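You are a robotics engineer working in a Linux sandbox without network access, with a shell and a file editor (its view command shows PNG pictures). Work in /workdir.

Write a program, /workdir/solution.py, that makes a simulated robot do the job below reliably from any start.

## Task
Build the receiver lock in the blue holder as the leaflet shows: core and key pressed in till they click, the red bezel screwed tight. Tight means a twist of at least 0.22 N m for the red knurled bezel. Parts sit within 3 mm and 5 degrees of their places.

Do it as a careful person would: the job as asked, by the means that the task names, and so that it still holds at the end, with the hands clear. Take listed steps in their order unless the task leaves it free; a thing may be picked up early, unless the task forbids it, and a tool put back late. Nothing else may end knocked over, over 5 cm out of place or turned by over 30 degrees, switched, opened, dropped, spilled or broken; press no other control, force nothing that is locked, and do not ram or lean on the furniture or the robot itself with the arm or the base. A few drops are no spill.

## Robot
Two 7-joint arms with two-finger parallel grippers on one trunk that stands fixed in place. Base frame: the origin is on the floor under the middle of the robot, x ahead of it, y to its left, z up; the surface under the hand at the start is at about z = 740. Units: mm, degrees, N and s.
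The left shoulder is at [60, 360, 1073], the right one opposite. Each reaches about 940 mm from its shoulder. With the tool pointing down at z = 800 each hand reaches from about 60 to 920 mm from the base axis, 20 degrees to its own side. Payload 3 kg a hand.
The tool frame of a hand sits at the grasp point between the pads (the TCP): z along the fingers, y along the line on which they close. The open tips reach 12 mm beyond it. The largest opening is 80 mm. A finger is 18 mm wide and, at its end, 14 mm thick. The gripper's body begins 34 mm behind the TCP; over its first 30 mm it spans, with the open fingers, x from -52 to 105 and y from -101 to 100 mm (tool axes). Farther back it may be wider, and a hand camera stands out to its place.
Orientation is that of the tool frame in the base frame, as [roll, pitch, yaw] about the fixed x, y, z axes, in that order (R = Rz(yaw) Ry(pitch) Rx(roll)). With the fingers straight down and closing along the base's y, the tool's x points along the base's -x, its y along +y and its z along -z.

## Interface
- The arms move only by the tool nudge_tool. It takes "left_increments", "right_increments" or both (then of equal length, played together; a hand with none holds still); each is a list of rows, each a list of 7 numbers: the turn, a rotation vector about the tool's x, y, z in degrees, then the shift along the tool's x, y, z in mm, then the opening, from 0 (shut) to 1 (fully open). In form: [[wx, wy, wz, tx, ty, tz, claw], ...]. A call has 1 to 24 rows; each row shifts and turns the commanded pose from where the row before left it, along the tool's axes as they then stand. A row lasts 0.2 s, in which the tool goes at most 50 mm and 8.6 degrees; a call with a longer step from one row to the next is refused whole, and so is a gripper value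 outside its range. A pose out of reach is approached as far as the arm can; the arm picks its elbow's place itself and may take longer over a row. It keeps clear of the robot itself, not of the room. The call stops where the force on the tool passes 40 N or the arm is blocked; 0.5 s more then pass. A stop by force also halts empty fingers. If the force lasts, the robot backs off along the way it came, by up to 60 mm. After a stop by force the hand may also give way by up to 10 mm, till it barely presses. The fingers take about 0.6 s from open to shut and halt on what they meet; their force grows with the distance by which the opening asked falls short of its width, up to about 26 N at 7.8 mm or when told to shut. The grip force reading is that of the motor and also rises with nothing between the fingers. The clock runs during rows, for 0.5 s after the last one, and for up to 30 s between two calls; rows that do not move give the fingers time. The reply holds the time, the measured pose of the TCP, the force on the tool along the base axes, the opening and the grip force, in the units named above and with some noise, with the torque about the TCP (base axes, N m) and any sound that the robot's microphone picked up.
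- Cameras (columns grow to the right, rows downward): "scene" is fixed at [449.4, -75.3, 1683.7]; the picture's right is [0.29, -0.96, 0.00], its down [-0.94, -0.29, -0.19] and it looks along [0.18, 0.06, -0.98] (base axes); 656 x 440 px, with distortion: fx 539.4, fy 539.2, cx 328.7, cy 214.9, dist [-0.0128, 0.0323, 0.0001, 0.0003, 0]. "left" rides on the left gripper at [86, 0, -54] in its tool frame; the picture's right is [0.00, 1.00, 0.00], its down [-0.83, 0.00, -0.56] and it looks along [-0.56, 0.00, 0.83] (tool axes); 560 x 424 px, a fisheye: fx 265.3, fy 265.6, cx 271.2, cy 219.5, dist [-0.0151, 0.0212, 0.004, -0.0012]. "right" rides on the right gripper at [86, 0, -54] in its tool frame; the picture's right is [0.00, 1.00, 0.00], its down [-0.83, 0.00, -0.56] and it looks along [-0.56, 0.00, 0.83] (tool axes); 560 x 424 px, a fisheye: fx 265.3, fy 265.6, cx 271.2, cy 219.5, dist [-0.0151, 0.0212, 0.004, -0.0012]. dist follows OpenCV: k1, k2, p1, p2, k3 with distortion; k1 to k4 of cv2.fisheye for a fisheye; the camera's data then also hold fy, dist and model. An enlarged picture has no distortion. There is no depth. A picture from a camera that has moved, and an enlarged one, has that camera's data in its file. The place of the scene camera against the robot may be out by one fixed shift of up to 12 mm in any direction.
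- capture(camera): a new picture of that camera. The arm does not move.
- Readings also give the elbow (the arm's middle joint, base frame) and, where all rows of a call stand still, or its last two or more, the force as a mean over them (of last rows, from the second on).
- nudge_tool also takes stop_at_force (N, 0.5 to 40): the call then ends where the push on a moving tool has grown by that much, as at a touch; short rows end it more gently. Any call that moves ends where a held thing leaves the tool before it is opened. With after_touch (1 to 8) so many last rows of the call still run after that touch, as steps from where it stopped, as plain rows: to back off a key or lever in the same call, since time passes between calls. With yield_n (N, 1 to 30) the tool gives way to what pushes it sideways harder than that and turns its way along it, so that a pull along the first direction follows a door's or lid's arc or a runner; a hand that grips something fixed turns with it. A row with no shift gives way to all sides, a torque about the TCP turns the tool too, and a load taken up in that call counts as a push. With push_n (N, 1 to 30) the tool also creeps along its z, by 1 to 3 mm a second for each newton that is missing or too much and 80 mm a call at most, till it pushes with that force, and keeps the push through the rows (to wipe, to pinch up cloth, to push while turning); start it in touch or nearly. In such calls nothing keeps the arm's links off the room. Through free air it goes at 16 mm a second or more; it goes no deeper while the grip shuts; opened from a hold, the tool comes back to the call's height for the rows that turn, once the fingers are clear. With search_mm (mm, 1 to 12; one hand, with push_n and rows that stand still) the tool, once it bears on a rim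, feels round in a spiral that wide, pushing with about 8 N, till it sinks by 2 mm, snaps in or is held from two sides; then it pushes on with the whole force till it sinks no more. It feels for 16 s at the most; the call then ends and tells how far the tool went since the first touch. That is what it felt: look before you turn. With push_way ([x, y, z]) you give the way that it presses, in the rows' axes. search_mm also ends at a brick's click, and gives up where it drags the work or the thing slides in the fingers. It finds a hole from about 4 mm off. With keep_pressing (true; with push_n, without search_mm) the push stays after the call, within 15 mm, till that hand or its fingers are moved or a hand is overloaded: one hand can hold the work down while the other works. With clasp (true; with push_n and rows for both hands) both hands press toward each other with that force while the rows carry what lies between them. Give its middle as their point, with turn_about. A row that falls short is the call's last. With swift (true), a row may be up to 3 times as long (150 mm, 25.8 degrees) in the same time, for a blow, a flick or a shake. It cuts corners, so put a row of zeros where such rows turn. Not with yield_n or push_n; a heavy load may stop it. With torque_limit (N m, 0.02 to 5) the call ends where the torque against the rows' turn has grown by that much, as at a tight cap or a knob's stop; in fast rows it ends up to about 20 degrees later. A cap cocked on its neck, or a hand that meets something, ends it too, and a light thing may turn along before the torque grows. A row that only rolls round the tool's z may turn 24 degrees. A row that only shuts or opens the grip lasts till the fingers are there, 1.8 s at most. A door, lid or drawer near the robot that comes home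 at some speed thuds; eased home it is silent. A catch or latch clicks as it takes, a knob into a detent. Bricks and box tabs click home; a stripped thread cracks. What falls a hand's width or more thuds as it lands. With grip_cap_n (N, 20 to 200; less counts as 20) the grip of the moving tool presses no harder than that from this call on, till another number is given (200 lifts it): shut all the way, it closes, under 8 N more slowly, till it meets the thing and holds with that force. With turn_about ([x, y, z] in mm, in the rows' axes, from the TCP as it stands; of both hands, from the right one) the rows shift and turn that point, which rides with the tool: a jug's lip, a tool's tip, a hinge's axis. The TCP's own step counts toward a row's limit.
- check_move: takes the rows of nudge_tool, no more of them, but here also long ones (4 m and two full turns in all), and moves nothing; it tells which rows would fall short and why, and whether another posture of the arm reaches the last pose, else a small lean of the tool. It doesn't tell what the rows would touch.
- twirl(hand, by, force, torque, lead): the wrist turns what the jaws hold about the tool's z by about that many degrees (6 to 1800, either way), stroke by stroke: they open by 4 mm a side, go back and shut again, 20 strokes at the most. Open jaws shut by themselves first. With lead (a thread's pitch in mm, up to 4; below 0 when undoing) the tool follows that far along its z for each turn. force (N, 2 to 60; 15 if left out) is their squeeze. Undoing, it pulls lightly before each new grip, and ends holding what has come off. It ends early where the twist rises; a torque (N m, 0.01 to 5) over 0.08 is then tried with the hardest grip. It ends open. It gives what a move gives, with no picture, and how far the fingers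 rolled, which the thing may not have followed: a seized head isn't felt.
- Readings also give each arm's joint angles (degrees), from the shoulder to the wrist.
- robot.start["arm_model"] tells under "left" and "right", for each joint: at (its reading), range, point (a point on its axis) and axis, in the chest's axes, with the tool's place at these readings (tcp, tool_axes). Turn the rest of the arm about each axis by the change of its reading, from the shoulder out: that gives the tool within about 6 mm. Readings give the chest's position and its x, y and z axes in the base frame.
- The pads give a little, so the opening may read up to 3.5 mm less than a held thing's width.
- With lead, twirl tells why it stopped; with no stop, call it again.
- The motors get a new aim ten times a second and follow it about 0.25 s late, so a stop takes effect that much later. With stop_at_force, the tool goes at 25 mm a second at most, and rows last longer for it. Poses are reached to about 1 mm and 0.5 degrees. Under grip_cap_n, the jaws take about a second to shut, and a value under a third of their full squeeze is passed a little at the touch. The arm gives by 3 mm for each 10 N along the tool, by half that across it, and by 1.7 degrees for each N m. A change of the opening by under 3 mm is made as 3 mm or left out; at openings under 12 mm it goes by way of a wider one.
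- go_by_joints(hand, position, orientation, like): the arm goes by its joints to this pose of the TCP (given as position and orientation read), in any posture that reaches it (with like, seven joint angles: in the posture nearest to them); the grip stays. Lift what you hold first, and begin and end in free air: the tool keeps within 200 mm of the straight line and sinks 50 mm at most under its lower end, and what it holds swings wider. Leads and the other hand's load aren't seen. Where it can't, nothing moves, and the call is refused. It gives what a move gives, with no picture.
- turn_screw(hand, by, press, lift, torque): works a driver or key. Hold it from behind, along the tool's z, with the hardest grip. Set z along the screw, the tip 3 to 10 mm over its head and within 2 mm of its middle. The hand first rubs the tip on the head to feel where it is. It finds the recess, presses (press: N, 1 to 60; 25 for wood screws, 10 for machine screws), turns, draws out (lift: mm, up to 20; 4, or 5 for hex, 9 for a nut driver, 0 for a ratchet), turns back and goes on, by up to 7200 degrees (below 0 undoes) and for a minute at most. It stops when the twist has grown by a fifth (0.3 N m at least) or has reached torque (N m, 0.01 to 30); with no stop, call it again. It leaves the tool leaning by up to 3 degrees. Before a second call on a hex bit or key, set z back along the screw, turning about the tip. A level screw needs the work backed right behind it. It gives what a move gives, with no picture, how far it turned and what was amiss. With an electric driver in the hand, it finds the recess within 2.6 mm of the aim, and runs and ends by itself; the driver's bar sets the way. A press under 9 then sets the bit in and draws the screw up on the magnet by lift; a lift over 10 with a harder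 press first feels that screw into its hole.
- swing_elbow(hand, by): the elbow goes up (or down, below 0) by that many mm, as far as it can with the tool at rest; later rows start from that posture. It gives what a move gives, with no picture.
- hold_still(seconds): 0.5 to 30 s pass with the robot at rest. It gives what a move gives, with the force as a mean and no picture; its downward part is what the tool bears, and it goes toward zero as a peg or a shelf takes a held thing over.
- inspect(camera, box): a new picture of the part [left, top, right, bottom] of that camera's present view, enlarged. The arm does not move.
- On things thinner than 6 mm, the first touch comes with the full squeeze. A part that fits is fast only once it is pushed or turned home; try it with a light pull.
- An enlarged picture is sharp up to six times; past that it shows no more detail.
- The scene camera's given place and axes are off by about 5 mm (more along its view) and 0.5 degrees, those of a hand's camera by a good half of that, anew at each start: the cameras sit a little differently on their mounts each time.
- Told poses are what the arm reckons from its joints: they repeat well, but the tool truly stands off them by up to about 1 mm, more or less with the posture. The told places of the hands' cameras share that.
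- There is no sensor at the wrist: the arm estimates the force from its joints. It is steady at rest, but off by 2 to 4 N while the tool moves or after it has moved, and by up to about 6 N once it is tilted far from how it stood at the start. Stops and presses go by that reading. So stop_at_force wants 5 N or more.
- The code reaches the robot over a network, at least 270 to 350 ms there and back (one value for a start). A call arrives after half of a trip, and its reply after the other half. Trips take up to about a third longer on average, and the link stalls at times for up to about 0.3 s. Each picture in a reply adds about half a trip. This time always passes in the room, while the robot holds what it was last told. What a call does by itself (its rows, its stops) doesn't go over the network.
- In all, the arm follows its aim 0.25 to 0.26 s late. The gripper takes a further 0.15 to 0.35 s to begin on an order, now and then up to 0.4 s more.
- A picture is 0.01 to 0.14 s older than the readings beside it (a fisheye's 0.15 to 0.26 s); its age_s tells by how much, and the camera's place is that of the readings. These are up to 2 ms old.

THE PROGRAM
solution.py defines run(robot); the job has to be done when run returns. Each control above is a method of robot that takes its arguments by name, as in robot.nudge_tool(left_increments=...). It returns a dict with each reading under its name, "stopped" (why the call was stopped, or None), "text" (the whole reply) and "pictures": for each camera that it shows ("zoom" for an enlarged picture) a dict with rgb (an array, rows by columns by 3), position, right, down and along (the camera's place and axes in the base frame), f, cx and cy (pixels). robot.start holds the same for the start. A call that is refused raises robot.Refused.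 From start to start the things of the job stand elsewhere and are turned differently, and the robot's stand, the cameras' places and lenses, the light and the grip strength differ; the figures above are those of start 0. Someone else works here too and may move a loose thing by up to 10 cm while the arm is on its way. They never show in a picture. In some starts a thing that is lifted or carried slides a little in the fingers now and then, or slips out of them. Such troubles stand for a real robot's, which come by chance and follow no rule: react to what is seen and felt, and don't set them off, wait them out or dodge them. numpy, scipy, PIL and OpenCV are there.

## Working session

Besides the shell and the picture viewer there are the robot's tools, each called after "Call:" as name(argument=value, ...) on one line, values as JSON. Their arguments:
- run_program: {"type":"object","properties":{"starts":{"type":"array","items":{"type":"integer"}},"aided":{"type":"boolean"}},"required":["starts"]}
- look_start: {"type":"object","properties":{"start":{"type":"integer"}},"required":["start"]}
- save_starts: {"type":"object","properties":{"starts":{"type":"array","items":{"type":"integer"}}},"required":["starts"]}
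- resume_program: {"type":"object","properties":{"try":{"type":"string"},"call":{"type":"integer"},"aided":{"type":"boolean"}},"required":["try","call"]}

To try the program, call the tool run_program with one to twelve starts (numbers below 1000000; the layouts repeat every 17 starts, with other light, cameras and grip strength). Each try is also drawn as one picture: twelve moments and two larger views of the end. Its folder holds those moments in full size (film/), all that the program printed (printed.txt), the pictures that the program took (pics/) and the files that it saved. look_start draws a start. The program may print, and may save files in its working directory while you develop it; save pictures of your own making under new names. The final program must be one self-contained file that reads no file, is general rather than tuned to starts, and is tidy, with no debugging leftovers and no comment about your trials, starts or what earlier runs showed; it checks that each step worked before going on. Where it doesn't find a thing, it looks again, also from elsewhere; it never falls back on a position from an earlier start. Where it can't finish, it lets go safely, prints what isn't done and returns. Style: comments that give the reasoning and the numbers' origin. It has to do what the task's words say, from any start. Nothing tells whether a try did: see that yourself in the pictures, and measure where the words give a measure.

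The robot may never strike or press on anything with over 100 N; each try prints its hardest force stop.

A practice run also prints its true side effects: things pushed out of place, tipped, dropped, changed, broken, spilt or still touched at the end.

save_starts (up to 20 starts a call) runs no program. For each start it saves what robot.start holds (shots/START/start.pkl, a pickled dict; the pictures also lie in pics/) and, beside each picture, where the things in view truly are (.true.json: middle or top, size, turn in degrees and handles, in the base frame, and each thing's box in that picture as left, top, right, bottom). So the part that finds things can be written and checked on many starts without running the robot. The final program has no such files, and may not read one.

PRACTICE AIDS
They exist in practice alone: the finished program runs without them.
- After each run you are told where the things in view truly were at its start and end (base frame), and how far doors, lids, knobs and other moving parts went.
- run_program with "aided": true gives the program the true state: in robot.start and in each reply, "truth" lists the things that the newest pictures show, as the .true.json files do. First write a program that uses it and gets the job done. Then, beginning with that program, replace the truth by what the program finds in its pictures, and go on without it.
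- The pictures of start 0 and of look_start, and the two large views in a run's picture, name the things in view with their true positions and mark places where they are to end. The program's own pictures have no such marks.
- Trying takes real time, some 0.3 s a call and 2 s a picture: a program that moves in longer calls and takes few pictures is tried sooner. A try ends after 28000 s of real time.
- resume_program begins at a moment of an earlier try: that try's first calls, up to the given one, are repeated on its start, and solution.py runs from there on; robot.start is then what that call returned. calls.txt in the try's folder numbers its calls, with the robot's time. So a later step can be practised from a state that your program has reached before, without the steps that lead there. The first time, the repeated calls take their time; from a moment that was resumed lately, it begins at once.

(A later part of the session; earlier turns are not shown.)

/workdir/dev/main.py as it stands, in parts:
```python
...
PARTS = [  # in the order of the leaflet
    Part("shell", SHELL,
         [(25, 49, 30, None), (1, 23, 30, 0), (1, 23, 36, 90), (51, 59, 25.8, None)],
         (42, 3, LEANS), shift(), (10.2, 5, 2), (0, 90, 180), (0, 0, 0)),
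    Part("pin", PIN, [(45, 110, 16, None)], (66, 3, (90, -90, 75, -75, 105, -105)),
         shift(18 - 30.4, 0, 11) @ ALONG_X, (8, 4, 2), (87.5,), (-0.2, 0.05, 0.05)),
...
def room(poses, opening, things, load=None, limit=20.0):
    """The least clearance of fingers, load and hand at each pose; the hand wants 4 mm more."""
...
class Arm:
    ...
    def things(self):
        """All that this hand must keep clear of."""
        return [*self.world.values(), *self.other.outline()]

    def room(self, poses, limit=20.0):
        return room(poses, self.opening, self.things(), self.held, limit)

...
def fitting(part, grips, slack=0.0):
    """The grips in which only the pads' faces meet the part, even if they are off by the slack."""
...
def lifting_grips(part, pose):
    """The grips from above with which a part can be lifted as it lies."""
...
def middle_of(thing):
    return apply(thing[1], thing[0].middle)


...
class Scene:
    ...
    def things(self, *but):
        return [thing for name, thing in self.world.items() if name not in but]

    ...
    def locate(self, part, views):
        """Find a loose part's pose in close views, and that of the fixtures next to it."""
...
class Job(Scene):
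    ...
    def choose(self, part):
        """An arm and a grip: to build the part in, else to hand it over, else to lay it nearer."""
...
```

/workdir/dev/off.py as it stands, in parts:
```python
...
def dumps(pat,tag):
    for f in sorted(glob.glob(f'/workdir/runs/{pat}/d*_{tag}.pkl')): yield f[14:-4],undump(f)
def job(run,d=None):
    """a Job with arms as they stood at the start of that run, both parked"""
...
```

```bash
cd /workdir/dev; cat v.sh; cat off.py; cat faults2.py; for k in 66 69 72; do echo "== $k"; grep -n "===== key" -A60 ../runs/030_start$k/out.txt | cut -c1-200 | head -70; done
```

```text
#!/bin/bash
# compact view of a run's log
cut -c1-${W:-190} runs/$1/out.txt | grep -v '^    s' | grep -v hint | grep -v '] at ' | grep -v swung | grep -v SAVED
"""offline helpers for dumps"""
import main,glob,numpy as np,sys
from main import *
np.set_printoptions(precision=2,suppress=True,linewidth=170)
main.GRIPPED_BOOT=BOOT
LOG=[]
main.dump=lambda *a,**k:None
realshot=main.shot
main.shot=lambda *a,**k:None
main.log=lambda *a:LOG.append(a)
def scene(d):
    s=Job.__new__(Job); s.world=dict(d['world']); s.built=dict(d['built']); s.examined=set(); s.troubles=0; s.doubts=0; s.arms=[]
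    for v in d.get('views',[]):
        if not any(x[0] is PALM for x in v.screens): v.screens.insert(0,(PALM,v.tool))
    return s
def dumps(pat,tag):
    for f in sorted(glob.glob(f'/workdir/runs/{pat}/d*_{tag}.pkl')): yield f[14:-4],undump(f)
def job(run,d=None):
    """a Job with arms as they stood at the start of that run, both parked"""
    import pickle,cv2
    n,k,o=pickle.load(open(f'/workdir/runs/{run}/log.pkl','rb'))
    for p in o['pictures'].values(): p['rgb']=cv2.imdecode(p['rgb'],1)
    class R: start=o; Refused=KeyError
    j=Job(R)
    for a in j.arms:
        spot=shift(440, 500 if a.side == "left" else -500, 1030) @ DOWN
        a.readings[a.side+'_position']=spot[:3,3].tolist(); a.readings[a.side+'_joint angles']=a.kinematics.solve(spot)[0][0].tolist()
    if d: j.world.clear(); j.world.update(d['world']); j.built=dict(d['built'])
    return j
"""dev only: drop parts on the way to the lock, to exercise the search and the regrips"""
import main,random,numpy as np
from main import *
def inject(robot,p=0.6):
    rnd=random.Random(sum(robot.start['right_position'])+float(robot.start['pictures']['left']['rgb'].mean()))
    todo={q.name for q in PARTS if rnd.random()<p}|{'pin'}
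    print('FAULTS',todo)
    real=main.Job.line_up
    def line_up(self,arm,part,roll):
        if part.name in todo:
            goal=shift(z=part.mouth+45)@self.seat(part)@roll@inverse(arm.held[1])
            way=(goal-arm.pose)[:3,3]; f=rnd.uniform(.1,.95)
            try:
                arm.travel(shift(*(f*way+(1-f)*25*Z))@arm.pose)
                todo.discard(part.name); print('FAULT drop',part.name,arm.pose[:3,3].round())
                arm.claw=min(1,(arm.opening+12)/80)
                arm.nudge(arm.rows_along([shift(*(10*unit(way)))@arm.pose],5)+arm.still(3))
            except Trouble: pass
            if part.name not in todo: raise Trouble('dropped')
        return real(self,arm,part,roll)
    main.Job.line_up=line_up
== 66
628:[2020] ===== key 1275.7
629-[2020] SAVED key calls 596
630-[2024] swung right 1280.8 0.7 [-0.07 -0.08  0.01  0.06  0.08 -0.08  0.04]
631-[2027] swung left 1283.9 0.5 [-0.23 -0.03  0.37  0.15 -0.76 -0.04  0.49]
632-[2033] swung left 1287.4 0.46 [-0.58 -0.09  0.56  0.29 -0.41 -0.42 -0.  ]
633-[2034] truly [([601.0, 80.0, 775.0], 4, -90.0)]
634-[2035] near board 0.78 891.56 [ 0.15 -0.63 -0.43]
635-[2041] examined key 0.54 [600.58  79.56 775.98] [0.07 0.01 1.  ]
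636-    s120_examine c601
637-    s121_examine c601
638-[2041] advance [258.33  60.25 -54.74] 3.84
639-[2041] pick key right 0.1 15.8 [ 0.  0. 47.] [ 0.  0. -1.]
640-[2047] swung left 1295.0 0.91 [ 0.08  0.07 -0.19 -0.1   0.07  0.13 -0.17]
641-[2052] swung right 1300.0 0.7 [-1.01  0.37  1.25 -0.58 -1.21  0.52  0.8 ]
642-[2053] aim 0.74 0.73 91.74 [ 0.32  0.26 -1.29] [-0.37 -0.01 -0.04]
643-    s122_aim c605
644-[2058] aim 0.69 0.73 101.91 [ 0.15 -0.12  2.52] [ 2.32  0.04 -0.18]
645-    s123_aim c608
646-[2064] at grip [ 0.35  0.77 -0.25] [ 1.2  0.7 -0.4]
647-[2065] closed 0 5.1 45.6 [ 1.   1.1 -0.6]
648-[2070] held 0.71 0.73 [ 0.73 -0.15  1.18] [ 0.41 -1.89 -0.49] 5.1 44.9
649-    s124_held c616
650-[2070] seating 0.01 1.89
651-FAULT drop key [603. -29. 881.]
652-key: dropped
653-[2077] TROUBLE [([746.0, -68.0, 743.0], 90, 75.0)]
654-[2080] swung right 1322.9 0.26 [ 1.15 -0.23 -1.9   0.33  0.94 -0.35 -0.61]
655-[2091] swung right 1329.1 0.58 [ 0.83 -0.08 -0.79  0.16 -0.32 -0.18  0.14]
656-[2095] swung left 1332.3 0.43 [-0.77  0.03  0.95 -0.1  -0.36  0.28  0.12]
657-[2118] fixtures (0.44, [935.0, -45.0], -88) (0.63, [663.0, 153.0], -90)
658-[2139] fixtures holder 0.54 6575.18 [ 610.36 -130.44] 77.47
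659-[2140] hint key -0.86
660-[2149] found key 0.38 0.38
661-[2149] at key [744.49 -69.02 742.19] [-0.96  0.26 -0.06]
662-[2164] swung left 1355.2 0.64 [ 0.38 -0.03 -0.49  0.1  -0.03 -0.07  0.03]
663-[2169] swung right 1359.2 0.64 [-1.08  0.21  1.68 -0.39 -1.24  0.11  0.62]
664-[2176] swung right 1365.6 0.29 [ 0.03  0.13  0.09 -0.26 -0.21  0.32  0.11]
665-[2178] truly [([746.0, -68.0, 743.0], 90, 75.0)]
666-[2180] examined key 0.54 [746.09 -68.86 744.02] [-0.97  0.26 -0.02]
667-    s125_examine c639
668-    s126_examine c639
669-[2180] advance [ 144.69 -145.82  -62.22] 90.95
670-key: there is no way to take the key
671-[2191] TROUBLE [([746.0, -68.0, 743.0], 90, 75.0)]
672-[2195] swung right 1375.0 0.8 [-0.46  0.28  1.   -0.42 -1.19  0.21  0.46]
673-[2201] swung right 1379.1 0.47 [ 0.74  0.13 -1.04 -0.29  0.94  0.26 -0.26]
674-[2202] truly [([746.0, -68.0, 743.0], 90, 75.0)]
675-[2204] examined key 0.59 [745.51 -68.65 744.25] [-0.97  0.25 -0.01]
676-    s127_examine c644
677-    s128_examine c644
678-[2204] advance [ 144.9  -145.22  -62.2 ] 90.49
679-key: this may not be the key
680-[2212] TROUBLE [([746.0, -68.0, 743.0], 90, 75.0)]
681-[2225] swung right 1393.4 0.7 [ 0.33  0.12 -0.39 -0.14 -0.02  0.02  0.04]
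682-[2229] swung left 1396.6 0.49 [-1.89  0.11  2.33 -0.28 -1.06  0.48  0.23]
683-[2245] fixtures (0.37, [924.0, -49.0], -91) (0.6, [663.0, 154.0], -90)
684-[2255] fixtures holder 0.5 7571.41 [ 610.92 -129.29] 77.29
685-[2256] hint key 0.4
686-[2256] at key [745.04 -67.74 742.27] [-0.96  0.27 -0.05]
687-[2269] swung left 1415.4 0.81 [ 0.48  0.17 -0.49 -0.3  -0.03  0.33  0.13]
688-[2274] swung right 1419.7 0.19 [ 0.06  0.13 -0.07 -0.17  0.09  0.08  0.05]
== 69
752:[2563] ===== key 1652.1
753-[2563] SAVED key calls 747
754-[2563] advance [ 70.12 247.12 -58.61] 2.88
755-[2563] pick key right 0.02 15.8 [ 0.  0. 47.] [ 0.  0. -1.]
756-[2569] swung right 1659.5 0.35 [-0.71  0.04  1.11  0.06 -1.27  0.    0.62]
757-[2571] aim 0.69 0.7 90.3 [-1.6   0.06  0.91] [-0.42  0.33  1.28]
758-    s155_aim c750
759-[2575] aim 0.66 0.73 92.1 [ 0.34 -0.37  1.24] [ 1.03 -0.02 -0.13]
760-    s156_aim c753
761-[2581] at grip [-0.03  0.15 -0.37] [-3.  -1.2  0.4]
762-[2583] closed 0 5.4 38.3 [-3.1 -2.   0.3]
763-[2588] held 0.66 0.66 [ 0.73 -0.02 -0.52] [-0.11 -0.96 -1.39] 5.4 37.9
764-    s157_held c761
765-[2588] seating 0.17 0.92
766-FAULT drop key [655. -42. 882.]
767-[2593] call nudge_tool right 1680.3 thud None
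768-key: dropped
769-[2594] TROUBLE [([697.0, -43.0, 743.0], 90, -82.0)]
770-[2606] swung right 1689.2 0.41 [ 0.49 -0.03 -0.39  0.08 -0.32 -0.16  0.71]
771-[2609] swung left 1692.8 0.45 [-0.97 -0.16  1.31  0.07 -0.76 -0.2   0.5 ]
772-[2621] fixtures (0.5, [957.0, -62.0], -92) (0.58, [713.0, 155.0], -84)
773-[2640] fixtures holder 0.49 6702.5 [ 698.88 -172.47] 11.13
774-[2644] hint key -1.35
775-[2651] found key 0.64 0.64
776-[2651] at key [694.35 -42.86 745.8 ] [0.99 0.08 0.12]
777-[2664] swung left 1714.1 0.52 [ 0.3  -0.14 -0.19  0.18 -0.22 -0.15  0.23]
778-[2668] swung right 1717.5 0.41 [-1.01  0.13  1.19 -0.16 -0.87  0.35  0.4 ]
779-[2673] swung right 1722.1 0.7 [ 1.22 -0.08 -1.57  0.14  1.44 -0.28 -0.36]
780-[2674] truly [([697.0, -43.0, 743.0], 90, -82.0)]
781-[2682] examined key 0.56 [697.03 -42.14 745.1 ] [0.99 0.15 0.02]
782-    s158_examine c782
783-    s159_examine c782
784-[2682] advance [ 69.91 121.02 -62.03] 89.07
785-[2703] pick key left 3.76 28.6 [ 0.    8.83 31.27] [-0.   -0.98  0.19]
786-[2713] swung right 1735.0 0.67 [ 0.09 -0.23 -0.09  0.18 -0.22 -0.26  0.01]
787-[2719] swung left 1740.7 1.01 [ 0.43  0.08 -0.56 -0.18  0.99  0.14 -0.66]
788-[2721] aim 0.55 0.52 208.17 [-0.71 -1.34 -1.02] [-1.17 -0.54 -1.15]
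789-    s160_aim c786
790-[2726] aim 0.53 0.56 178.76 [ 0.59  0.06 -0.02] [-0.37  1.63 -0.01]
791-    s161_aim c789
792-[2733] at grip [-0.13  0.49 -0.96] [-2.5  0.9  1. ]
793-[2735] closed 0 22.7 37.5 [-2.   1.1  1.4]
794-[2740] held 0.45 0.34 [ 0.5   0.07 -0.11] [-0.06 -0.02 -0.05] 22.7 37.8
795-    s162_held c797
796-[2740] seating inf 100.78
797-[2740] meet [540.   0. 850.] [ 0.   -0.94 -0.34] 1.38 [-0.85  0.34 -0.4 ]
798-[2750] swung left 1766.7 0.27 [-1.35  0.09  1.5  -0.17 -0.52 -0.51 -0.16]
799-[2754] held 0.41 0.36 [-0.22 -0.03  0.17] [-0.18  0.06  0.29] 22.7 37.9
800-    s163_held c801
801-[2763] swung right 1775.7 0.66 [-1.75 -0.11  3.98  0.51 -2.8  -1.09  0.68]
802-[2766] aim 0.68 0.68 121.9 [-0.71 -1.22  0.18] [-0.59 -0.93  0.82]
803-    s164_aim c805
804-[2772] aim 0.65 0.66 76.64 [ 0.41  0.35 -0.21] [-0.26 -2.04 -0.87]
805-    s165_aim c808
806-[2783] at grip [-0.35  0.49  0.07] [-2.  -1.8 -1.6]
807-[2786] closed 0 5.9 38.2 [-1.7 -1.4 -1.7]
808-[2801] swung left 1800.1 0.49 [-0.9  -0.14  0.91  0.08  0.38 -0.05 -0.17]
809-[2804] held 0.68 0.67 [ 0.62 -0.05 -1.52] [ 0.06 -3.3  -1.63] 5.9 37.8
810-    s166_held c819
811-[2804] seating 0.27 3.12
812-[2814] swung right 1805.9 0.43 [-0.12 -0.06  0.03  0.15  0.05 -0.26  0.09]
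== 72
652:[2373] ===== key 1390.5
653-[2373] SAVED key calls 608
654-[2381] swung left 1399.8 0.93 [-0.33 -0.09  0.25  0.26 -0.17 -0.36  0.18]
655-[2386] truly [([569.0, 47.0, 775.0], 3, -98.0)]
656-[2387] near board 0.78 807.6 [ 0.69  0.1  -0.15]
657-[2392] examined key 0.51 [569.83  47.3  775.58] [ 0.04 -0.01  1.  ]
658-    s121_examine c613
659-    s122_examine c613
660-[2392] advance [ 67.65 260.87 -58.78] 2.92
661-[2392] pick key right 0.03 15.8 [ 0.  0. 47.] [ 0.  0. -1.]
662-[2397] swung left 1409.5 0.3 [ 0.07 -0.12 -0.09  0.17 -0.12 -0.25 -0.1 ]
663-[2402] swung right 1414.8 0.54 [-0.09 -0.05  0.16  0.16 -0.27 -0.3   0.23]
664-[2404] aim 0.69 0.69 129.22 [-0.93  1.24 -0.31] [-0.37  1.15  0.43]
665-    s123_aim c617
666-[2408] aim 0.71 0.76 101.44 [ 0.52 -1.15  2.16] [ 0.14 -1.07 -0.78]
667-    s124_aim c620
668-[2415] at grip [ 0.35  0.26 -0.19] [-1.5 -0.8  0.2]
669-[2416] closed 0 5.2 45.3 [-1.6 -0.7  0.3]
670-[2422] held 0.69 0.69 [ 0.7  -0.01  0.56] [-0.58 -1.26  0.91] 5.2 45.0
671-    s125_held c628
672-[2422] seating 0.1 1.37
673-FAULT drop key [574.   3. 864.]
674-key: dropped
675-[2428] TROUBLE [([614.0, -28.0, 743.0], 90, -101.0)]
676-[2440] swung right 1444.9 0.44 [ 0.21  0.05 -0.29 -0.01  0.06  0.16 -0.06]
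677-[2443] swung left 1448.2 0.87 [ 0.14  0.15 -0.15 -0.15 -0.04  0.11  0.29]
678-[2457] fixtures (0.28, [918.0, -105.0], -92) (0.53, [644.0, 114.0], -98)
679-[2478] fixtures holder 0.33 7532.07 [ 640.5 -203.7] 18.61
680-[2480] hint key -0.54
681-[2484] found key 0.51 0.51
682-[2484] at key [614.3  -25.33 742.36] [ 0.98 -0.19 -0.07]
683-[2497] swung left 1469.4 0.77 [ 0.57 -0.22 -0.59  0.17 -0.12 -0.15  0.3 ]
684-[2501] swung right 1473.0 1.0 [-0.38  0.14  0.53 -0.15 -0.73  0.05  0.5 ]
685-[2505] truly [([614.0, -28.0, 743.0], 90, -101.0)]
686-[2505] near board 0.72 699.95 [-1.27 -0.79  0.93]
687-[2511] examined key 0.55 [613.21 -28.26 744.65] [ 0.98 -0.2   0.02]
688-    s126_examine c649
689-    s127_examine c649
690-[2511] advance [ 86.1  179.03 -61.46] 89.06
691-key: there is no way to take the key
692-[2525] TROUBLE [([614.0, -28.0, 743.0], 90, -101.0)]
693-[2530] truly [([614.0, -28.0, 743.0], 90, -101.0)]
694-[2530] near board 0.84 531.37 [ 0.64  0.31 -0.45]
695-[2534] examined key 0.59 [613.95 -27.91 744.09] [ 0.98 -0.2   0.02]
696-    s128_examine c654
697-    s129_examine c654
698-[2534] advance [ 86.87 178.96 -62.25] 88.57
699-key: this may not be the key
700-[2544] TROUBLE [([614.0, -28.0, 743.0], 90, -101.0)]
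701-[2556] swung right 1505.0 0.79 [ 0.71 -0.15 -0.69  0.29 -0.34 -0.34  0.14]
702-[2559] swung left 1509.1 1.34 [-2.51 -0.2   2.77  0.35 -0.98 -0.18  0.76]
703-[2574] fixtures (0.27, [921.0, -104.0], -91) (0.56, [642.0, 112.0], -98)
704-[2586] fixtures holder 0.41 7046.75 [ 638.33 -207.08] 18.5
705-[2590] hint key 0.47
706-[2590] at key [612.16 -29.28 742.26] [ 0.98 -0.18 -0.09]
707-[2603] swung left 1529.1 0.75 [ 0.47  0.08 -0.49 -0.03 -0.12 -0.15 -0.1 ]
708-[2606] swung right 1532.3 1.07 [-1.32  0.16  1.62 -0.28 -1.43  0.41  0.86]
709-[2611] swung right 1536.2 0.38 [-0.16 -0.06  0.13  0.07  0.08 -0.04 -0.18]
710-[2612] truly [([614.0, -28.0, 743.0], 90, -101.0)]
711-[2612] near board 0.6 601.44 [0.47 1.88 2.29]
712-[2617] examined key 0.5 [612.81 -26.15 746.41] [ 0.98 -0.2   0.01]
```

```bash
cd /workdir/dev; cat p5_arm.py
```

```text
# ----------------------------------------------------------------------------
# The arms
# ----------------------------------------------------------------------------

FULL_OPENING = 80.0


class Trouble(Exception):
    """A step didn't go as planned; whoever catches this looks again and tries anew."""


class Moved(Trouble):
    """The thing of this name isn't where it was."""


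class Kinematics:
    """An arm's joints, for many poses at a time."""

    def __init__(self, start, side):
        model = start["arm_model"][side]
        chest = frame(*start["chest axes"], start["chest position"])
        self.zero = np.array(model["at"])
        self.points = apply(chest, model["point"])
        self.axes = unit(np.array(model["axis"]) @ chest[:3, :3].T)
        self.tool = chest @ frame(*model["tool_axes"], model["tcp"])
        self.low, self.high = np.array(model["range"]).T + [[5], [-5]]
        self.low[3] = 36  # the arm is straight at 27 degrees, where it can't be steered

    def chain(self, joints):
        """Tool poses, and each joint's point and axis."""
        joints = np.atleast_2d(joints)
        link = np.tile(np.eye(4), (len(joints), 1, 1))
        points, axes = [], []
        for point, axis, angle in zip(self.points, self.axes, np.radians(joints - self.zero).T):
            points.append(link[:, :3, :3] @ point + link[:, :3, 3])
            axes.append(link[:, :3, :3] @ axis)
            link[:, :3, :3] = Rotation.from_rotvec(axes[-1] * angle[:, None]).as_matrix() \
                @ link[:, :3, :3]
            link[:, :3, 3] = points[-1] - link[:, :3, :3] @ point
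        return link @ self.tool, np.stack(points, axis=1), np.stack(axes, axis=1)

    def cramp(self, joints):
        """How far each joint is into the last 25 degrees of its range, signed, as a fraction."""
        return (np.maximum(joints - self.high + 25, 0) - np.maximum(self.low + 25 - joints, 0)) / 25

    def solve(self, poses):
        """Joint angles with the elbow up, and their strain, which is infinite out of reach."""
        poses = np.reshape(poses, (-1, 4, 4))
        joints = np.tile([0.0, 20, 0, 110, 0, 50, 0], (len(poses), 1))
        roll_middle = (self.low[6] + self.high[6]) / 2
        for k in range(45):
            tool, points, axes = self.chain(joints)
            askew = poses[:, :3, :3] @ tool[:, :3, :3].transpose(0, 2, 1)
            error = np.hstack([(poses[:, :3, 3] - tool[:, :3, 3]) / 300,
                               Rotation.from_matrix(askew).as_rotvec()])
            levers = (tool[:, None, :3, 3] - points) / 300
            jacobian = np.concatenate([np.cross(axes, levers), axes], axis=2)
            ease = -0.25 * self.cramp(joints) * (10 < k < 38)
            ease[:, 2] -= 0.15 * np.radians(joints[:, 2]) * (k < 38)
            rest = error - (ease[:, None] @ jacobian)[:, 0]
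            damped = jacobian.transpose(0, 2, 1) @ jacobian + 0.002 * np.eye(6)
            step = np.degrees(ease + (jacobian @ np.linalg.solve(damped, rest[..., None]))[..., 0])
            joints += step * np.minimum(1, 25 / (np.abs(step).max(axis=1, keepdims=True) + 1e-9))
            if k < 15:  # the wrist's roll may still go round the other way
                joints[:, 6] = roll_middle + wrap(joints[:, 6] - roll_middle)
                joints[:, :6] = np.clip(joints[:, :6], self.low[:6], self.high[:6])
            else:
                joints = np.clip(joints, self.low, self.high)
        strain = (self.cramp(joints) ** 2).sum(axis=1) + (joints[:, 2] / 90) ** 2
        return joints, np.where(np.abs(error).max(axis=1) < 0.003, strain, np.inf)

    def balls(self, joints):
        """Balls of 65 mm radius that cover wrist, forearm and elbow."""
        _, points, axes = self.chain(joints)
        elbow, wrist = points[:, 3], points[:, 5]
        return np.stack([wrist + 60 * axes[:, 5], wrist - 60 * axes[:, 5],
                         *[wrist + s * (elbow - wrist) for s in (0, 0.25, 0.5, 0.75, 1)]], axis=1)


def room(poses, opening, things, load=None, limit=20.0):
    """The least clearance of fingers, load and hand at each pose; the hand wants 4 mm more."""
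    tips = [apply(pose, FINGER.skin) for pose in finger_poses(np.eye(4), opening)]
    if load:
        tips.append(apply(load[1], load[0].skin[::4]))
    return np.minimum(clearance(poses, np.vstack(tips), things, limit),
                      clearance(poses, HAND.skin, things, limit + 4) - 4)


class Arm:
    """One arm with its gripper and camera. world maps names to the (shape, pose) of things."""

    def __init__(self, robot, side, world, readings):
        self.robot, self.side, self.world, self.readings = robot, side, world, readings
        self.kinematics = Kinematics(robot.start, side)
        self.lens = robot.start["pictures"][side]
        self.mount = MOUNT
        self.claw = min(1.0, self.opening / FULL_OPENING)
        self.other = None
        self.held = None  # the shape and pose, in the tool frame, of what the fingers hold
        self.whim = 0 * X  # after a trouble: a dislike for some attitudes, so that others are tried
        self.clicks = 0  # how many were heard during this arm's calls

    # -- readings

    @property
    def pose(self):
        pose = shift(*self.readings[self.side + "_position"])
        pose[:3, :3] = Rotation.from_euler("xyz", self.readings[self.side + "_orientation"],
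                                           degrees=True).as_matrix()
        return pose

    @property
    def opening(self):
        return self.readings[self.side + "_opening"]

    @property
    def joints(self):
        return np.array(self.readings[self.side + "_joint angles"])

    @property
    def force(self):
        return np.array(self.readings[self.side + "_wrist_force"])

    @property
    def squeeze(self):
        return self.readings[self.side + "_grip_force"]

    @property
    def is_gripping(self):
        """Empty fingers read up to 0.3 N, or else they are shut."""
        return self.opening > 2.5 and self.squeeze > 0.5

    def call(self, control, **arguments):
        try:
            reply = getattr(self.robot, control)(**arguments)
        except self.robot.Refused as refusal:
            raise Trouble(f"{control} was refused: {refusal}") from None
        self.readings.update(reply)
        self.clicks += any(sound in str(reply.get("heard")) for sound in ("snap", "click"))
        if reply.get("heard") or reply["stopped"]: log("call", control, self.side, reply["time_s"], reply.get("heard"), str(reply["stopped"])[:110])
        return reply

    # -- room to move

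    def outline(self):
        """The hand and its load as things in another's way."""
        load = [(self.held[0], self.pose @ self.held[1])] if self.held else []
        return hand_outline(self.pose, self.opening) + load

    def things(self):
        """All that this hand must keep clear of."""
        return [*self.world.values(), *self.other.outline()]

    def room(self, poses, limit=20.0):
        return room(poses, self.opening, self.things(), self.held, limit)

    def strain(self, poses):
        """Joint angles and their strain; that is infinite, too, where the links would touch."""
        joints, strain = self.kinematics.solve(poses)
        balls = self.kinematics.balls(joints)
        gap = balls[..., 2].min(axis=1) - TABLE_Z
        if "leaflet" in self.world:
            shape, pose = self.world["leaflet"]
            gaps = shape.distance(apply(inverse(pose), balls.reshape(-1, 3)))
            gap = np.minimum(gap, gaps.reshape(len(joints), -1).min(axis=1))
        strain += np.linalg.norm(self.whim) + np.reshape(poses, (-1, 4, 4))[:, :3, 0] @ self.whim
        return joints, np.where(gap > 80, strain, np.inf)

    # -- moving

    def rows_along(self, poses, stride=48.0):
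        """Rows of nudge_tool from here through the poses, none over the limits of a row."""
        rows, here = [], self.pose
        for pose in poses:
            step = inverse(here) @ pose
            spin = turn_of(step)
            count = math.ceil(max(np.linalg.norm(step[:3, 3]) / stride,
                                  np.linalg.norm(spin) / 8.3, 1e-9))
            for k in range(count):
                way = turn(spin, k / count)[:3, :3].T @ step[:3, 3]
                rows.append([*(spin / count), *(way / count), self.claw])
            here = pose
        return rows

    def still(self, count=1):
        return [[0.0] * 6 + [self.claw]] * count

    def nudge(self, rows, **options):
        """Play the rows; the reply is that of the last call, or of the one that was stopped."""
        for k in range(0, len(rows), 24):
            part = [[float(v) for v in row] for row in rows[k:k + 24]]
            reply = self.call("nudge_tool", **{self.side + "_increments": part}, **options)
            if reply["stopped"]:
                break
        return reply

    def miss(self, goal):
        return distance_between(self.pose, goal)

    def move(self, *poses, within=2.5, stride=48.0):
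        """Go straight through the poses.

        The joints stick by half a mm, so a close tolerance takes a few corrections. The still
        row at the end lets the arm come to rest before its pose is read.
        """
        goal = poses[-1]
        if all(self.miss(pose) < within for pose in poses):
            return
        for _ in range(4):
            stopped = self.nudge(self.rows_along(poses, stride) + self.still())["stopped"]
            if stopped:
                raise Trouble(stopped)
            if self.miss(goal) < within or self.miss(goal) > 15:
                break
            poses = [goal]
        if self.miss(goal) > max(within, 2.5):
            raise Trouble(f"the {self.side} hand fell {self.miss(goal):.0f} mm short")

    def is_clear(self, route, margin):
        """Whether the straight ways through these poses keep the margin, where the ends allow."""
        dense = np.array([shift(*(s * (q[:3, 3] - p[:3, 3]))) @ p
                          @ turn(turn_of(inverse(p) @ q), s) for p, q in zip(route, route[1:])
                          for s in stations(distance_between(p, q), 10)])
        ends = np.array([route[0], route[-1]])
        away = np.array([[distance_between(end, pose) for pose in dense] for end in ends])
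        wanted = (self.room(ends)[:, None] + 0.15 * away - 1).min(axis=0)
        return (self.room(dense) >= np.minimum(wanted, margin)).all()

    def exits(self, pose):
        """Clear ways from the pose into freer air: (length, corner, end, joints at the end).

        They lead back along the fingers and then up, toward the robot or to the arm's own side.
        """
        aside = 150 * Y if self.side == "left" else -150 * Y
        steps = [0 * Z, 50 * Z, 100 * Z, 170 * Z, 250 * Z, 150 * Z - 120 * X, aside, aside + 99 * Z]
        ways = [(back + np.linalg.norm(step), corner, shift(*step) @ corner)
                for back in (0, 70, 150) for corner in [pose @ shift(z=-back)] for step in steps]
        joints, strain = self.strain([end for _, _, end in ways])
        return [(*way, posture) for way, posture, cost in zip(ways, joints, strain)
                if not way[0] or cost < np.inf and self.is_clear([pose, *way[1:]], 12)]

    def travel(self, goal):
        """Go to a pose in free air, by the shortest way that is clear.

        Far moves go by the joints, to the posture that was planned; in a long series of rows
        the shoulder would wind itself up to its stop. As that way is less well known, it has
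        to be wider.
        """
        start = self.pose
        joints, strain = self.strain(goal)
        if strain[0] == np.inf or self.room(goal)[0] < 0:
            raise Trouble(f"the {self.side} hand can't get to that pose")
        far = np.abs(joints[0] - self.joints).max() > 50
        if not far and self.is_clear([start, goal], 12):
            return self.move(goal)
        outs, ins = ([way for way in self.exits(pose) if self.room(way[2], 36)[0] > 12 + 23 * far]
                     for pose in (start, goal))
        for (_, a, b, _), (_, d, c, posture) in sorted(product(outs, ins),
                                                       key=lambda pair: pair[0][0] + pair[1][0]):
            if not far:
                if self.is_clear([b, c], 12):
                    return self.move(a, b, c, d, goal)
                continue
            fractions = np.linspace(0, 1, 30)[:, None]
            arc = self.kinematics.chain(self.joints + fractions * (posture - self.joints))[0]
            arc[:, :3, 3] += (1 - fractions) * (b - start)[:3, 3]
            if self.room(arc, 36).min() > 35:
                self.move(a, b)
                self.swing(c, posture)
                return self.move(d, goal)
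        raise Trouble(f"no clear way for the {self.side} hand")

    def swing(self, goal, posture, halvings=2):
        attitude = Rotation.from_matrix(goal[:3, :3]).as_euler("xyz", degrees=True)
        try:
            reply = self.call("go_by_joints", hand=self.side, position=goal[:3, 3].tolist(),
                              orientation=attitude.tolist(), like=posture.tolist())
        except Trouble:  # a way is refused if it bulges too far; its halves bulge less
            if not halvings:
                raise
            log("HALVED")
            halfway = (self.joints + posture) / 2
            self.swing(self.kinematics.chain(halfway)[0][0], halfway, halvings - 1)
            return self.swing(goal, posture, halvings - 1)
        log("swung", self.side, reply["time_s"], self.miss(goal), self.joints - posture)
        if reply["stopped"]:
            raise Trouble(reply["stopped"])

    def park(self):
        """Wait high at the robot's side, clear of the work and of the other arm."""
        spot = shift(440, 500 if self.side == "left" else -500, 1030) @ DOWN
        if self.miss(spot) > 10:
            self.travel(spot)

    def set_opening(self, opening):
        self.claw = float(np.clip(opening / FULL_OPENING, 0, 1))
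        return self.nudge(self.still(2))

    def feel(self, goal, force, stride=2.0):
        """Go slowly to the goal, but stop at a touch; returns whether there was one.

        A stop comes 0.25 s late; at a stride of 2 mm a row, that adds 2.5 mm and 8 N.
        """
        stopped = self.nudge(self.rows_along([goal], stride) + self.still(),
                             stop_at_force=force)["stopped"]
        if stopped and "left the tool" in stopped:
            raise Trouble(stopped)
        return bool(stopped)

    def feel_along(self, way, force, stride=2.0):
        """The same by a vector, with no aim sideways that would work against a bore's walls."""
        return self.feel(shift(*way) @ self.pose, force, stride)

    def sneak(self, goal, back, *distances):
        """Near the goal in legs that end so far back from it, each aimed anew.

        A joint that changes its way sticks at first, so one long leg would stray by up to 2 mm.
        """
        for distance in distances:
            leg = shift(*(distance * back)) @ goal
            if self.feel(leg, 10, stride=3) and self.feel(leg, 8, stride=1):
                raise Trouble(f"the {self.side} hand met something")

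    def relax(self):
        """Take back a push; the arm gives by 3 mm for each 10 N."""
        self.feel_along(0.25 * max(0, self.force[2] - 3) * Z, 30)

    def withdraw(self, distance):
        self.move(self.pose @ shift(z=-distance), stride=25)

    def let_go(self):
        self.held = None
        self.set_opening(self.opening + 9)
        self.withdraw(45)

    # -- looking

    def view_of(self, picture):
        # The picture tells the attitude more finely; the position is to agree with the tool's.
        tool = camera_pose(picture) @ inverse(MOUNT)
        tool[:3, 3] = self.pose[:3, 3]
        screens = [(PALM, tool), *hand_outline(tool, self.opening)[1:], *self.other.outline()[:3]]
        view = View(picture, tool @ self.mount, screens)
        view.tool = tool
        return view

    def capture(self):
        return self.view_of(self.call("capture", camera=self.side)["pictures"][self.side])

    def photograph(self, point, radius):
        """An enlarged picture of what lies within the radius of the point."""
        local = apply(inverse(self.pose @ self.mount), point)
        u, v = pixels(self.lens, local)
        half = self.lens["f"] * math.atan2(radius, np.linalg.norm(local))
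        height, width = self.lens["rgb"].shape[:2]
        box = np.clip([u - half, v - half, u + half, v + half], 0, [width, height] * 2)
        return self.view_of(self.call("inspect", camera=self.side,
                                      box=[int(b) for b in box])["pictures"]["zoom"])

    def viewpoints(self, point, distance, sight=-Z, span=12):
        """Reachable, clear tool poses that show the point about along the sight, best first.

        All within the span, in degrees, around the point is to be in the picture.
        """
        poses, costs = [], []
        for yaw in range(-180, 180, 30):
            for lean in (-12, 0, 15, 30):
                attitude = turn(Z, yaw) @ DOWN @ turn(Y, -lean)
                # Between these angles from the tool's z, neither fingers nor frame get in the way.
                wanted = attitude[:3, :3].T @ unit(sight)
                down = np.clip(math.degrees(math.atan2(-wanted[0], wanted[2])), span - 8, 47 - span)
                aside = np.clip(math.degrees(math.asin(wanted[1])), span - 34, 34 - span)
                line = (attitude @ turn(Y, -down) @ turn(X, -aside))[:3, 2]
                eye = point - distance * line
                poses.append(shift(*eye) @ attitude @ shift(*-MOUNT[:3, 3]))
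                costs.append((angle_between(line, sight) / 12) ** 2 + (lean / 40) ** 2)
        poses = np.array(poses)
        joints, strain = self.strain(poses)
        costs = costs + strain + np.abs(joints - self.joints).max(axis=1) / 90
        costs[self.room(poses) < 12] = np.inf
        return [poses[k] for k in np.argsort(costs) if costs[k] < np.inf]

    def face(self, point, distance, sight=-Z, **options):
        """Bring the camera to where it sees the point from about that far and along the sight."""
        trouble = Trouble(f"the {self.side} camera can't be brought there")
        for pose in self.viewpoints(point, distance, sight, **options)[:3]:
            try:
                return self.travel(pose)
            except Trouble as error:
                trouble = error
        raise trouble

    def calibrate(self):
        """Find where the camera truly sits (up to 10 mm off) by the look of the open fingers.

        That makes pictures right at the fingertips. The camera may be askew by 0.3 degrees as
        well, which is 0.2 mm at 40 mm from them, where the last look at anything is taken.
        The search is dense because there are false fits, with only one finger right, close by.
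        """
        self.set_opening(FULL_OPENING)
        view = self.photograph(self.pose[:3, 3], 58)
        view.screens, lines = [], pad_lines(self.opening)
        starts = [view.tool @ shift(*offset) for offset in product(range(-12, 13, 3), repeat=3)]
        fit = best_fit(lines, starts, [view], 2.5, finest=0.3, trust=(0.01, 5), slip=0.01)
        if fit.share < 0.5:
            self.park()
            raise Trouble(f"the {self.side} camera doesn't show its fingers clearly")
        self.mount = inverse(fit.pose) @ view.tool @ self.mount
        log("calibrated", self.side, fit.share, (inverse(MOUNT) @ self.mount)[:3, 3])
```

```bash
cd /workdir/dev; cat > t47.py <<'E'
from off import *
import time
for run in ('030_start66','030_start72','030_start69'):
  for n,d in dumps(run,'examine'):
    if d['part'].name!='key' or d['truth'][0][1]<80: continue
    j=job(run,d); part=PARTS[-1]; j.mistakes=[]
    j.locate(part,d['views'])
    pose=j.world['key'][1]; things=j.things('key')
    g=lifting_grips(part,pose)
    f=fitting(part,g,1.2)
    rm=[room(pose@x.pose,x.width,things,limit=3)[0] for x in f]
    print(n,d['truth'],middle_of(j.world['key']),pose[2,:3],len(g),len(f),np.sort(rm)[-5:])
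    t=time.time()
    try:
        arm,grip=j.choose(part); print('  ',arm.side,grip.cost,grip.opening,grip.pose[:3,3],grip.pose[:3,2],(pose@grip.pose)[:3,3],time.time()-t)
    except Trouble as e: print('  ',e)
E
timeout 550 python3 t47.py
```

```text
030_start66/d134_examine [([746.0, -68.0, 743.0], 90, 75.0)] [746.08 -68.86 744.01] [ 0.   -1.   -0.02] 524 524 [0.58 0.62 0.62 0.66 0.66]
   there is no way to take the key
030_start66/d135_examine [([746.0, -68.0, 743.0], 90, 75.0)] [745.51 -68.65 744.25] [-0.01  1.   -0.01] 524 524 [0.64 0.66 0.66 0.68 0.68]
   there is no way to take the key
030_start66/d138_examine [([746.0, -68.0, 743.0], 90, 75.0)] [745.63 -68.81 744.01] [ 0.01  1.   -0.01] 524 524 [0.52 0.52 0.54 0.54 0.55]
   there is no way to take the key
030_start66/d139_examine [([746.0, -68.0, 743.0], 90, 75.0)] [745.5  -68.67 744.27] [-0.   -1.   -0.01] 524 524 [0.85 0.85 0.87 0.87 0.9 ]
   right 2.2499880097681393 28.6 [-0.   -9.   36.89] [0.   1.   0.01] [735.36 -65.95 753.14] 3.0015692710876465
030_start66/d143_examine [([499.0, -29.0, 743.0], 90, 70.0)] [498.84 -29.65 744.22] [ 0.01 -1.   -0.01] 526 526 [0.66 0.67 0.67 0.69 0.69]
   there is no way to take the key
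030_start66/d146_examine [([499.0, -29.0, 743.0], 90, 70.0)] [499.47 -29.91 743.64] [ 0.   -1.   -0.01] 524 524 [0.29 0.32 0.32 0.35 0.35]
   there is no way to take the key
030_start66/d147_examine [([499.0, -29.0, 743.0], 90, 70.0)] [498.9  -30.02 744.24] [-0.01 -1.   -0.  ] 524 524 [0.85 0.85 0.85 0.86 0.86]
   right 2.2444735173014703 28.6 [-0.   -9.   36.97] [0. 1. 0.] [489.05 -26.38 753.21] 4.008471250534058
030_start66/d151_examine [([498.0, -30.0, 743.0], 90, 90.0)] [498.49 -29.86 744.38] [-0.01  1.   -0.01] 526 526 [0.81 0.82 0.82 0.83 0.83]
   left 2.344402597844115 28.6 [ 0.    9.   36.94] [-0.   -1.    0.01] [487.99 -30.04 753.31] 3.467542886734009
030_start66/d155_examine [([499.0, -31.0, 743.0], 90, 89.0)] [499.11 -31.67 744.1 ] [ 0.01  1.   -0.01] 526 526 [0.64 0.65 0.65 0.67 0.67]
   there is no way to take the key
030_start66/d156_examine [([499.0, -31.0, 743.0], 90, 89.0)] [498.77 -31.94 744.72] [0.01 1.   0.  ] 524 524 [1.27 1.28 1.28 1.28 1.28]
   right 1.7657148947564905 28.6 [ 0.    9.   37.02] [-0. -1. -0.] [488.27 -31.77 753.74] 4.179681777954102
030_start66/d160_examine [([500.0, -30.0, 743.0], 90, 50.0)] [499.86 -31.68 743.94] [-0.  1. -0.] 524 524 [0.7  0.71 0.71 0.72 0.72]
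   left 2.8917443706578467 28.6 [ 0.    9.   32.96] [-0. -1.  0.] [494.92 -27.45 752.91] 2.4041078090667725
030_start66/d164_examine [([499.0, -29.0, 743.0], 90, 30.0)] [498.66 -30.07 744.41] [-0.01 -1.    0.01] 524 524 [1.05 1.07 1.07 1.08 1.08]
   left 2.1067452278992986 28.6 [-0.   -9.   37.07] [ 0.    1.   -0.01] [493.44 -20.96 753.5 ] 4.160758018493652
030_start66/d168_examine [([500.0, -29.0, 743.0], 90, 30.0)] [499.37 -31.3  744.21] [0.01 1.   0.01] 524 524 [1.03 1.05 1.05 1.07 1.07]
   left 2.1383700853828955 28.6 [ 0.   9.  37.1] [-0.   -1.   -0.01] [494.23 -22.15 753.32] 4.021497011184692
030_start72/d137_examine [([614.0, -28.0, 743.0], 90, -101.0)] [613.22 -28.26 744.59] [-0.01  1.    0.02] 524 524 [-1.28 -1.28 -1.26 -1.19 -1.19]
   there is no way to take the key
030_start72/d138_examine [([614.0, -28.0, 743.0], 90, -101.0)] [613.96 -27.91 744.07] [-0.    1.    0.02] 524 524 [-1.34 -1.32 -1.32 -1.27 -1.27]
   there is no way to take the key
030_start72/d141_examine [([614.0, -28.0, 743.0], 90, -101.0)] [612.81 -26.15 746.39] [-0.05  1.    0.01] 524 524 [-2.14 -2.14 -2.14 -2.11 -2.11]
   there is no way to take the key
030_start72/d142_examine [([614.0, -28.0, 743.0], 90, -101.0)] [613.79 -28.17 744.14] [-0.01  1.    0.02] 524 524 [-1.26 -1.26 -1.25 -1.17 -1.17]
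   there is no way to take the key
030_start72/d143_examine [([614.0, -28.0, 743.0], 90, -101.0)] [613.82 -27.91 744.31] [-0.   -1.    0.02] 524 524 [-1.39 -1.36 -1.36 -1.32 -1.32]
   there is no way to take the key
030_start72/d146_examine [([614.0, -28.0, 743.0], 90, -101.0)] [613.42 -27.07 744.9 ] [-0.   -1.    0.02] 524 524 [-1.16 -1.12 -1.12 -1.11 -1.11]
   there is no way to take the key
030_start72/d147_examine [([614.0, -28.0, 743.0], 90, -101.0)] [613.73 -28.27 744.26] [-0.01  1.    0.02] 524 524 [-1.16 -1.16 -1.15 -1.07 -1.07]
   there is no way to take the key
030_start72/d148_examine [([614.0, -28.0, 743.0], 90, -101.0)] [613.85 -27.46 744.12] [-0.   -1.    0.02] 524 524 [-1.43 -1.42 -1.42 -1.36 -1.36]
   there is no way to take the key
030_start72/d151_examine [([614.0, -28.0, 743.0], 90, -101.0)] [614.77 -27.82 743.63] [0.   1.   0.02] 524 524 [-1.17 -1.16 -1.16 -1.11 -1.11]
   there is no way to take the key
030_start72/d152_examine [([614.0, -28.0, 743.0], 90, -101.0)] [613.99 -27.97 744.38] [ 0.07 -1.    0.02] 524 524 [-1.46 -1.41 -1.41 -1.39 -1.39]
   there is no way to take the key
030_start72/d153_examine [([614.0, -28.0, 743.0], 90, -101.0)] [614.19 -27.49 744.41] [0.01 1.   0.02] 524 524 [-1.34 -1.32 -1.32 -1.28 -1.28]
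   there is no way to take the key
030_start72/d166_examine [([614.0, -28.0, 743.0], 90, -101.0)] [613.45 -27.17 744.62] [-0.    1.    0.02] 524 524 [-0.55 -0.55 -0.55 -0.48 -0.48]
   there is no way to take the key
030_start69/d160_examine [([697.0, -43.0, 743.0], 90, -82.0)] [697.02 -42.14 745.1 ] [0.02 1.   0.02] 524 524 [1.73 1.76 1.76 1.79 1.79]
   right 1.4938864361455613 28.6 [ 0.    9.   37.14] [-0.   -1.   -0.02] [707.43 -40.75 754.27] 7.023936748504639
```

```bash
cd /workdir; grep -n "===== key" -A260 runs/030_start66/out.txt | grep -v swung | grep -v '    s' | cut -c1-190 | sed -n 38,130p; ls runs/030_start72/*.jpg | tail -30 | head -8
```

```text
694-[2286] advance [ 143.93 -144.78  -61.61] 90.63
695-key: there is no way to take the key
696-[2297] TROUBLE [([746.0, -68.0, 743.0], 90, 75.0)]
698-[2306] truly [([746.0, -68.0, 743.0], 90, 75.0)]
699-[2309] examined key 0.56 [745.47 -68.72 744.18] [-0.97  0.26  0.  ]
702-[2309] advance [ 143.93 -144.61  -61.79] 89.94
703-[2314] pick key right 2.14 28.6 [-0.   -9.   37.02] [ 0.  1. -0.]
704-[2323] aim 0.59 0.59 169.85 [-0.2   0.76  0.04] [-0.14 -0.72 -0.12]
706-[2328] aim 0.56 0.54 160.53 [ 0.29 -0.27 -0.45] [ 0.17 -0.46  0.35]
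708-[2334] at grip [ 0.38  0.47 -0.42] [2.  0.6 1.7]
709-[2336] closed 0 22.6 45.0 [2.  0.5 1.8]
710-[2341] held 0.57 0.58 [-0.96 -0.06  0.98] [0.04 2.24 0.18] 22.6 44.8
712-[2341] seating inf 87.46
713-[2342] set down key [488.5  -25.74 752.94] [ 0.04 -0.02 -1.  ] 2.54
715-[2357] call nudge_tool right 1475.3 None stopped in row 4 (right hand): the force on the tool changed by as much as was asked; the commanded pose now l
716-[2366] truly [([499.0, -29.0, 743.0], 90, 70.0)]
717-[2374] examined key 0.59 [498.84 -29.64 744.22] [-0.94  0.34 -0.01]
720-[2374] advance [126.86 104.87 -61.75] 90.5
721-key: this may not be the key
722-[2390] TROUBLE [([499.0, -29.0, 743.0], 90, 70.0)]
725-[2416] fixtures (0.39, [925.0, -49.0], -91) (0.62, [663.0, 154.0], -90)
726-[2424] fixtures holder 0.49 7657.5 [ 610.68 -129.35] 77.54
727-[2425] hint key 0.5
728-[2425] at key [498.05 -29.21 744.07] [-0.94  0.34  0.02]
731-[2443] truly [([499.0, -29.0, 743.0], 90, 70.0)]
732-[2447] examined key 0.55 [499.47 -29.91 743.65] [-0.94  0.34 -0.01]
735-[2447] advance [127.21 103.68 -62.05] 90.82
736-key: there is no way to take the key
737-[2457] TROUBLE [([499.0, -29.0, 743.0], 90, 70.0)]
738-[2462] truly [([499.0, -29.0, 743.0], 90, 70.0)]
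739-[2469] examined key 0.55 [498.89 -30.03 744.25] [-0.94  0.34 -0.  ]
742-[2469] advance [127.01 104.22 -61.78] 90.09
743-[2481] pick key right 2.37 28.6 [-0.   -9.   36.99] [0. 1. 0.]
744-[2490] aim 0.62 0.62 169.25 [ 0.01  0.33 -0.47] [ 0.54  0.12 -0.29]
746-[2494] aim 0.57 0.54 159.51 [ 0.1  -0.07 -0.21] [0.26 0.73 0.17]
748-[2501] at grip [-0.3  -0.02  0.51] [ 1.   0.9 -1.1]
749-[2502] closed 0 22.6 45.7 [ 0.8  1.  -0.9]
750-[2507] held 0.61 0.62 [-2.42 -0.02  1.26] [ 0.09 -1.19  0.3 ] 22.6 44.9
752-[2507] seating inf 90.99
753-[2508] set down key [487.59 -30.04 753.02] [-0.02 -0.   -1.  ] -0.99
754-[2525] truly [([498.0, -30.0, 743.0], 90, 90.0)]
755-[2529] examined key 0.59 [498.49 -29.86 744.38] [-1.   -0.01 -0.01]
758-[2529] advance [136.42 105.02 -61.52] 90.37
759-[2536] pick key right 2.33 28.6 [ 0.    9.   36.95] [-0.   -1.    0.01]
761-[2549] aim 0.54 0.54 194.17 [ 0.7  -0.63  0.78] [-1.22 -2.68  0.2 ]
763-[2553] aim 0.53 0.51 212.11 [ 0.45  0.21 -0.98] [ 0.22  3.34 -0.16]
765-[2559] at grip [-0.09 -0.    0.47] [ 0.   0.9 -0.7]
766-[2561] closed 0 22.6 44.6 [ 0.1 -0.2 -2.8]
767-[2565] held 0.44 0.47 [-1.31  0.06  0.31] [0.19 1.74 0.5 ] 22.6 45.3
769-[2565] seating inf 92.02
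770-[2566] set down key [491.05 -29.96 752.34] [-0.04  0.   -1.  ] -2.02
772-[2587] truly [([499.0, -31.0, 743.0], 90, 89.0)]
773-[2595] examined key 0.59 [499.14 -31.67 744.07] [-1.    0.02 -0.01]
776-[2595] advance [134.21 103.88 -61.82] 90.4
777-key: there is no way to take the key
778-[2605] TROUBLE [([499.0, -31.0, 743.0], 90, 89.0)]
779-[2611] truly [([499.0, -31.0, 743.0], 90, 89.0)]
780-[2615] examined key 0.54 [498.77 -31.94 744.74] [-1.    0.01  0.  ]
783-[2616] advance [134.12 104.25 -61.38] 89.89
784-[2622] pick key left 2.08 28.6 [ 0.    9.   37.02] [-0. -1. -0.]
787-[2637] aim 0.57 0.57 197.31 [ 1.08  1.54 -0.63] [0.36 0.79 0.57]
789-[2642] aim 0.53 0.5 210.08 [-0.06 -0.12 -0.4 ] [ 0.19  0.52 -0.45]
791-[2648] at grip [-0.56  0.15  0.03] [-0.4  1.5  0.8]
792-[2650] closed 0 22.6 44.7 [-0.1  1.9 -0.1]
793-[2656] held 0.48 0.48 [-0.78 -0.08 -0.04] [ 0.24  1.99 -0.58] 22.6 44.3
795-[2656] seating inf 91.95
796-[2657] set down key [492.28 -23.67 752.34] [-0.03  0.02 -1.  ] -1.95
800-[2689] truly [([500.0, -30.0, 743.0], 90, 50.0)]
801-[2695] examined key 0.59 [499.85 -31.67 743.96] [-0.76  0.65 -0.  ]
804-[2695] advance [116.6  105.88 -61.99] 90.26
805-[2707] pick key right 2.73 28.6 [-0.   -9.   36.96] [0. 1. 0.]
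806-[2716] aim 0.64 0.64 169.05 [ 0.19  0.65 -0.15] [0.95 0.75 0.15]
808-[2720] aim 0.59 0.54 160.1 [-0.01  0.02 -0.06] [0.09 0.13 0.06]
810-[2726] at grip [-0.14  0.19 -0.18] [ 1.   2.1 -0.6]
811-[2728] closed 0 22.6 45.2 [ 1.3  0.7 -0.3]
812-[2734] held 0.57 0.58 [-0.82  0.13  0.62] [ 0.33  0.42 -0.67] 22.6 44.9
814-[2734] seating inf 89.67
815-[2735] set down key [494.31 -20.33 752.75] [ 0. -0. -1.] 0.33
816-[2755] truly [([499.0, -29.0, 743.0], 90, 30.0)]
817-[2758] examined key 0.57 [498.66 -30.07 744.41] [-0.51  0.86  0.01]
820-[2758] advance [111.01 112.76 -61.87] 89.54
821-[2764] pick key left 2.32 28.6 [-0.   -9.   37.07] [ 0.    1.   -0.01]
824-[2778] aim 0.64 0.65 169.91 [1.09 0.5  0.1 ] [-0.63 -0.92  0.25]
826-[2782] aim 0.62 0.59 159.68 [ 0.09 -0.1  -0.33] [-0.06  0.05  0.07]
828-[2789] at grip [-0.36 -0.13  0.01] [1.  3.  0.5]
829-[2791] closed 0 22.6 44.5 [0.9 3.  0.4]
830-[2795] held 0.54 0.53 [-0.47 -0.01  0.56] [ 0.11  1.35 -0.15] 22.6 45.0
832-[2796] seating inf 88.41
833-[2796] set down key [494.55 -20.56 752.31] [ 0.01 -0.02 -1.  ] 1.59
836-[2821] truly [([500.0, -29.0, 743.0], 90, 30.0)]
837-[2828] examined key 0.56 [499.37 -31.31 744.22] [-0.5   0.87  0.01]
840-[2828] advance [109.74 112.04 -62.12] 89.41
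841-[2844] pick key right 2.16 28.6 [ 0.    9.   37.09] [-0.   -1.   -0.01]
runs/030_start72/s120_review.jpg
runs/030_start72/s121_examine.jpg
runs/030_start72/s122_examine.jpg
runs/030_start72/s123_aim.jpg
runs/030_start72/s124_aim.jpg
runs/030_start72/s125_held.jpg
runs/030_start72/s126_examine.jpg
runs/030_start72/s127_examine.jpg
```

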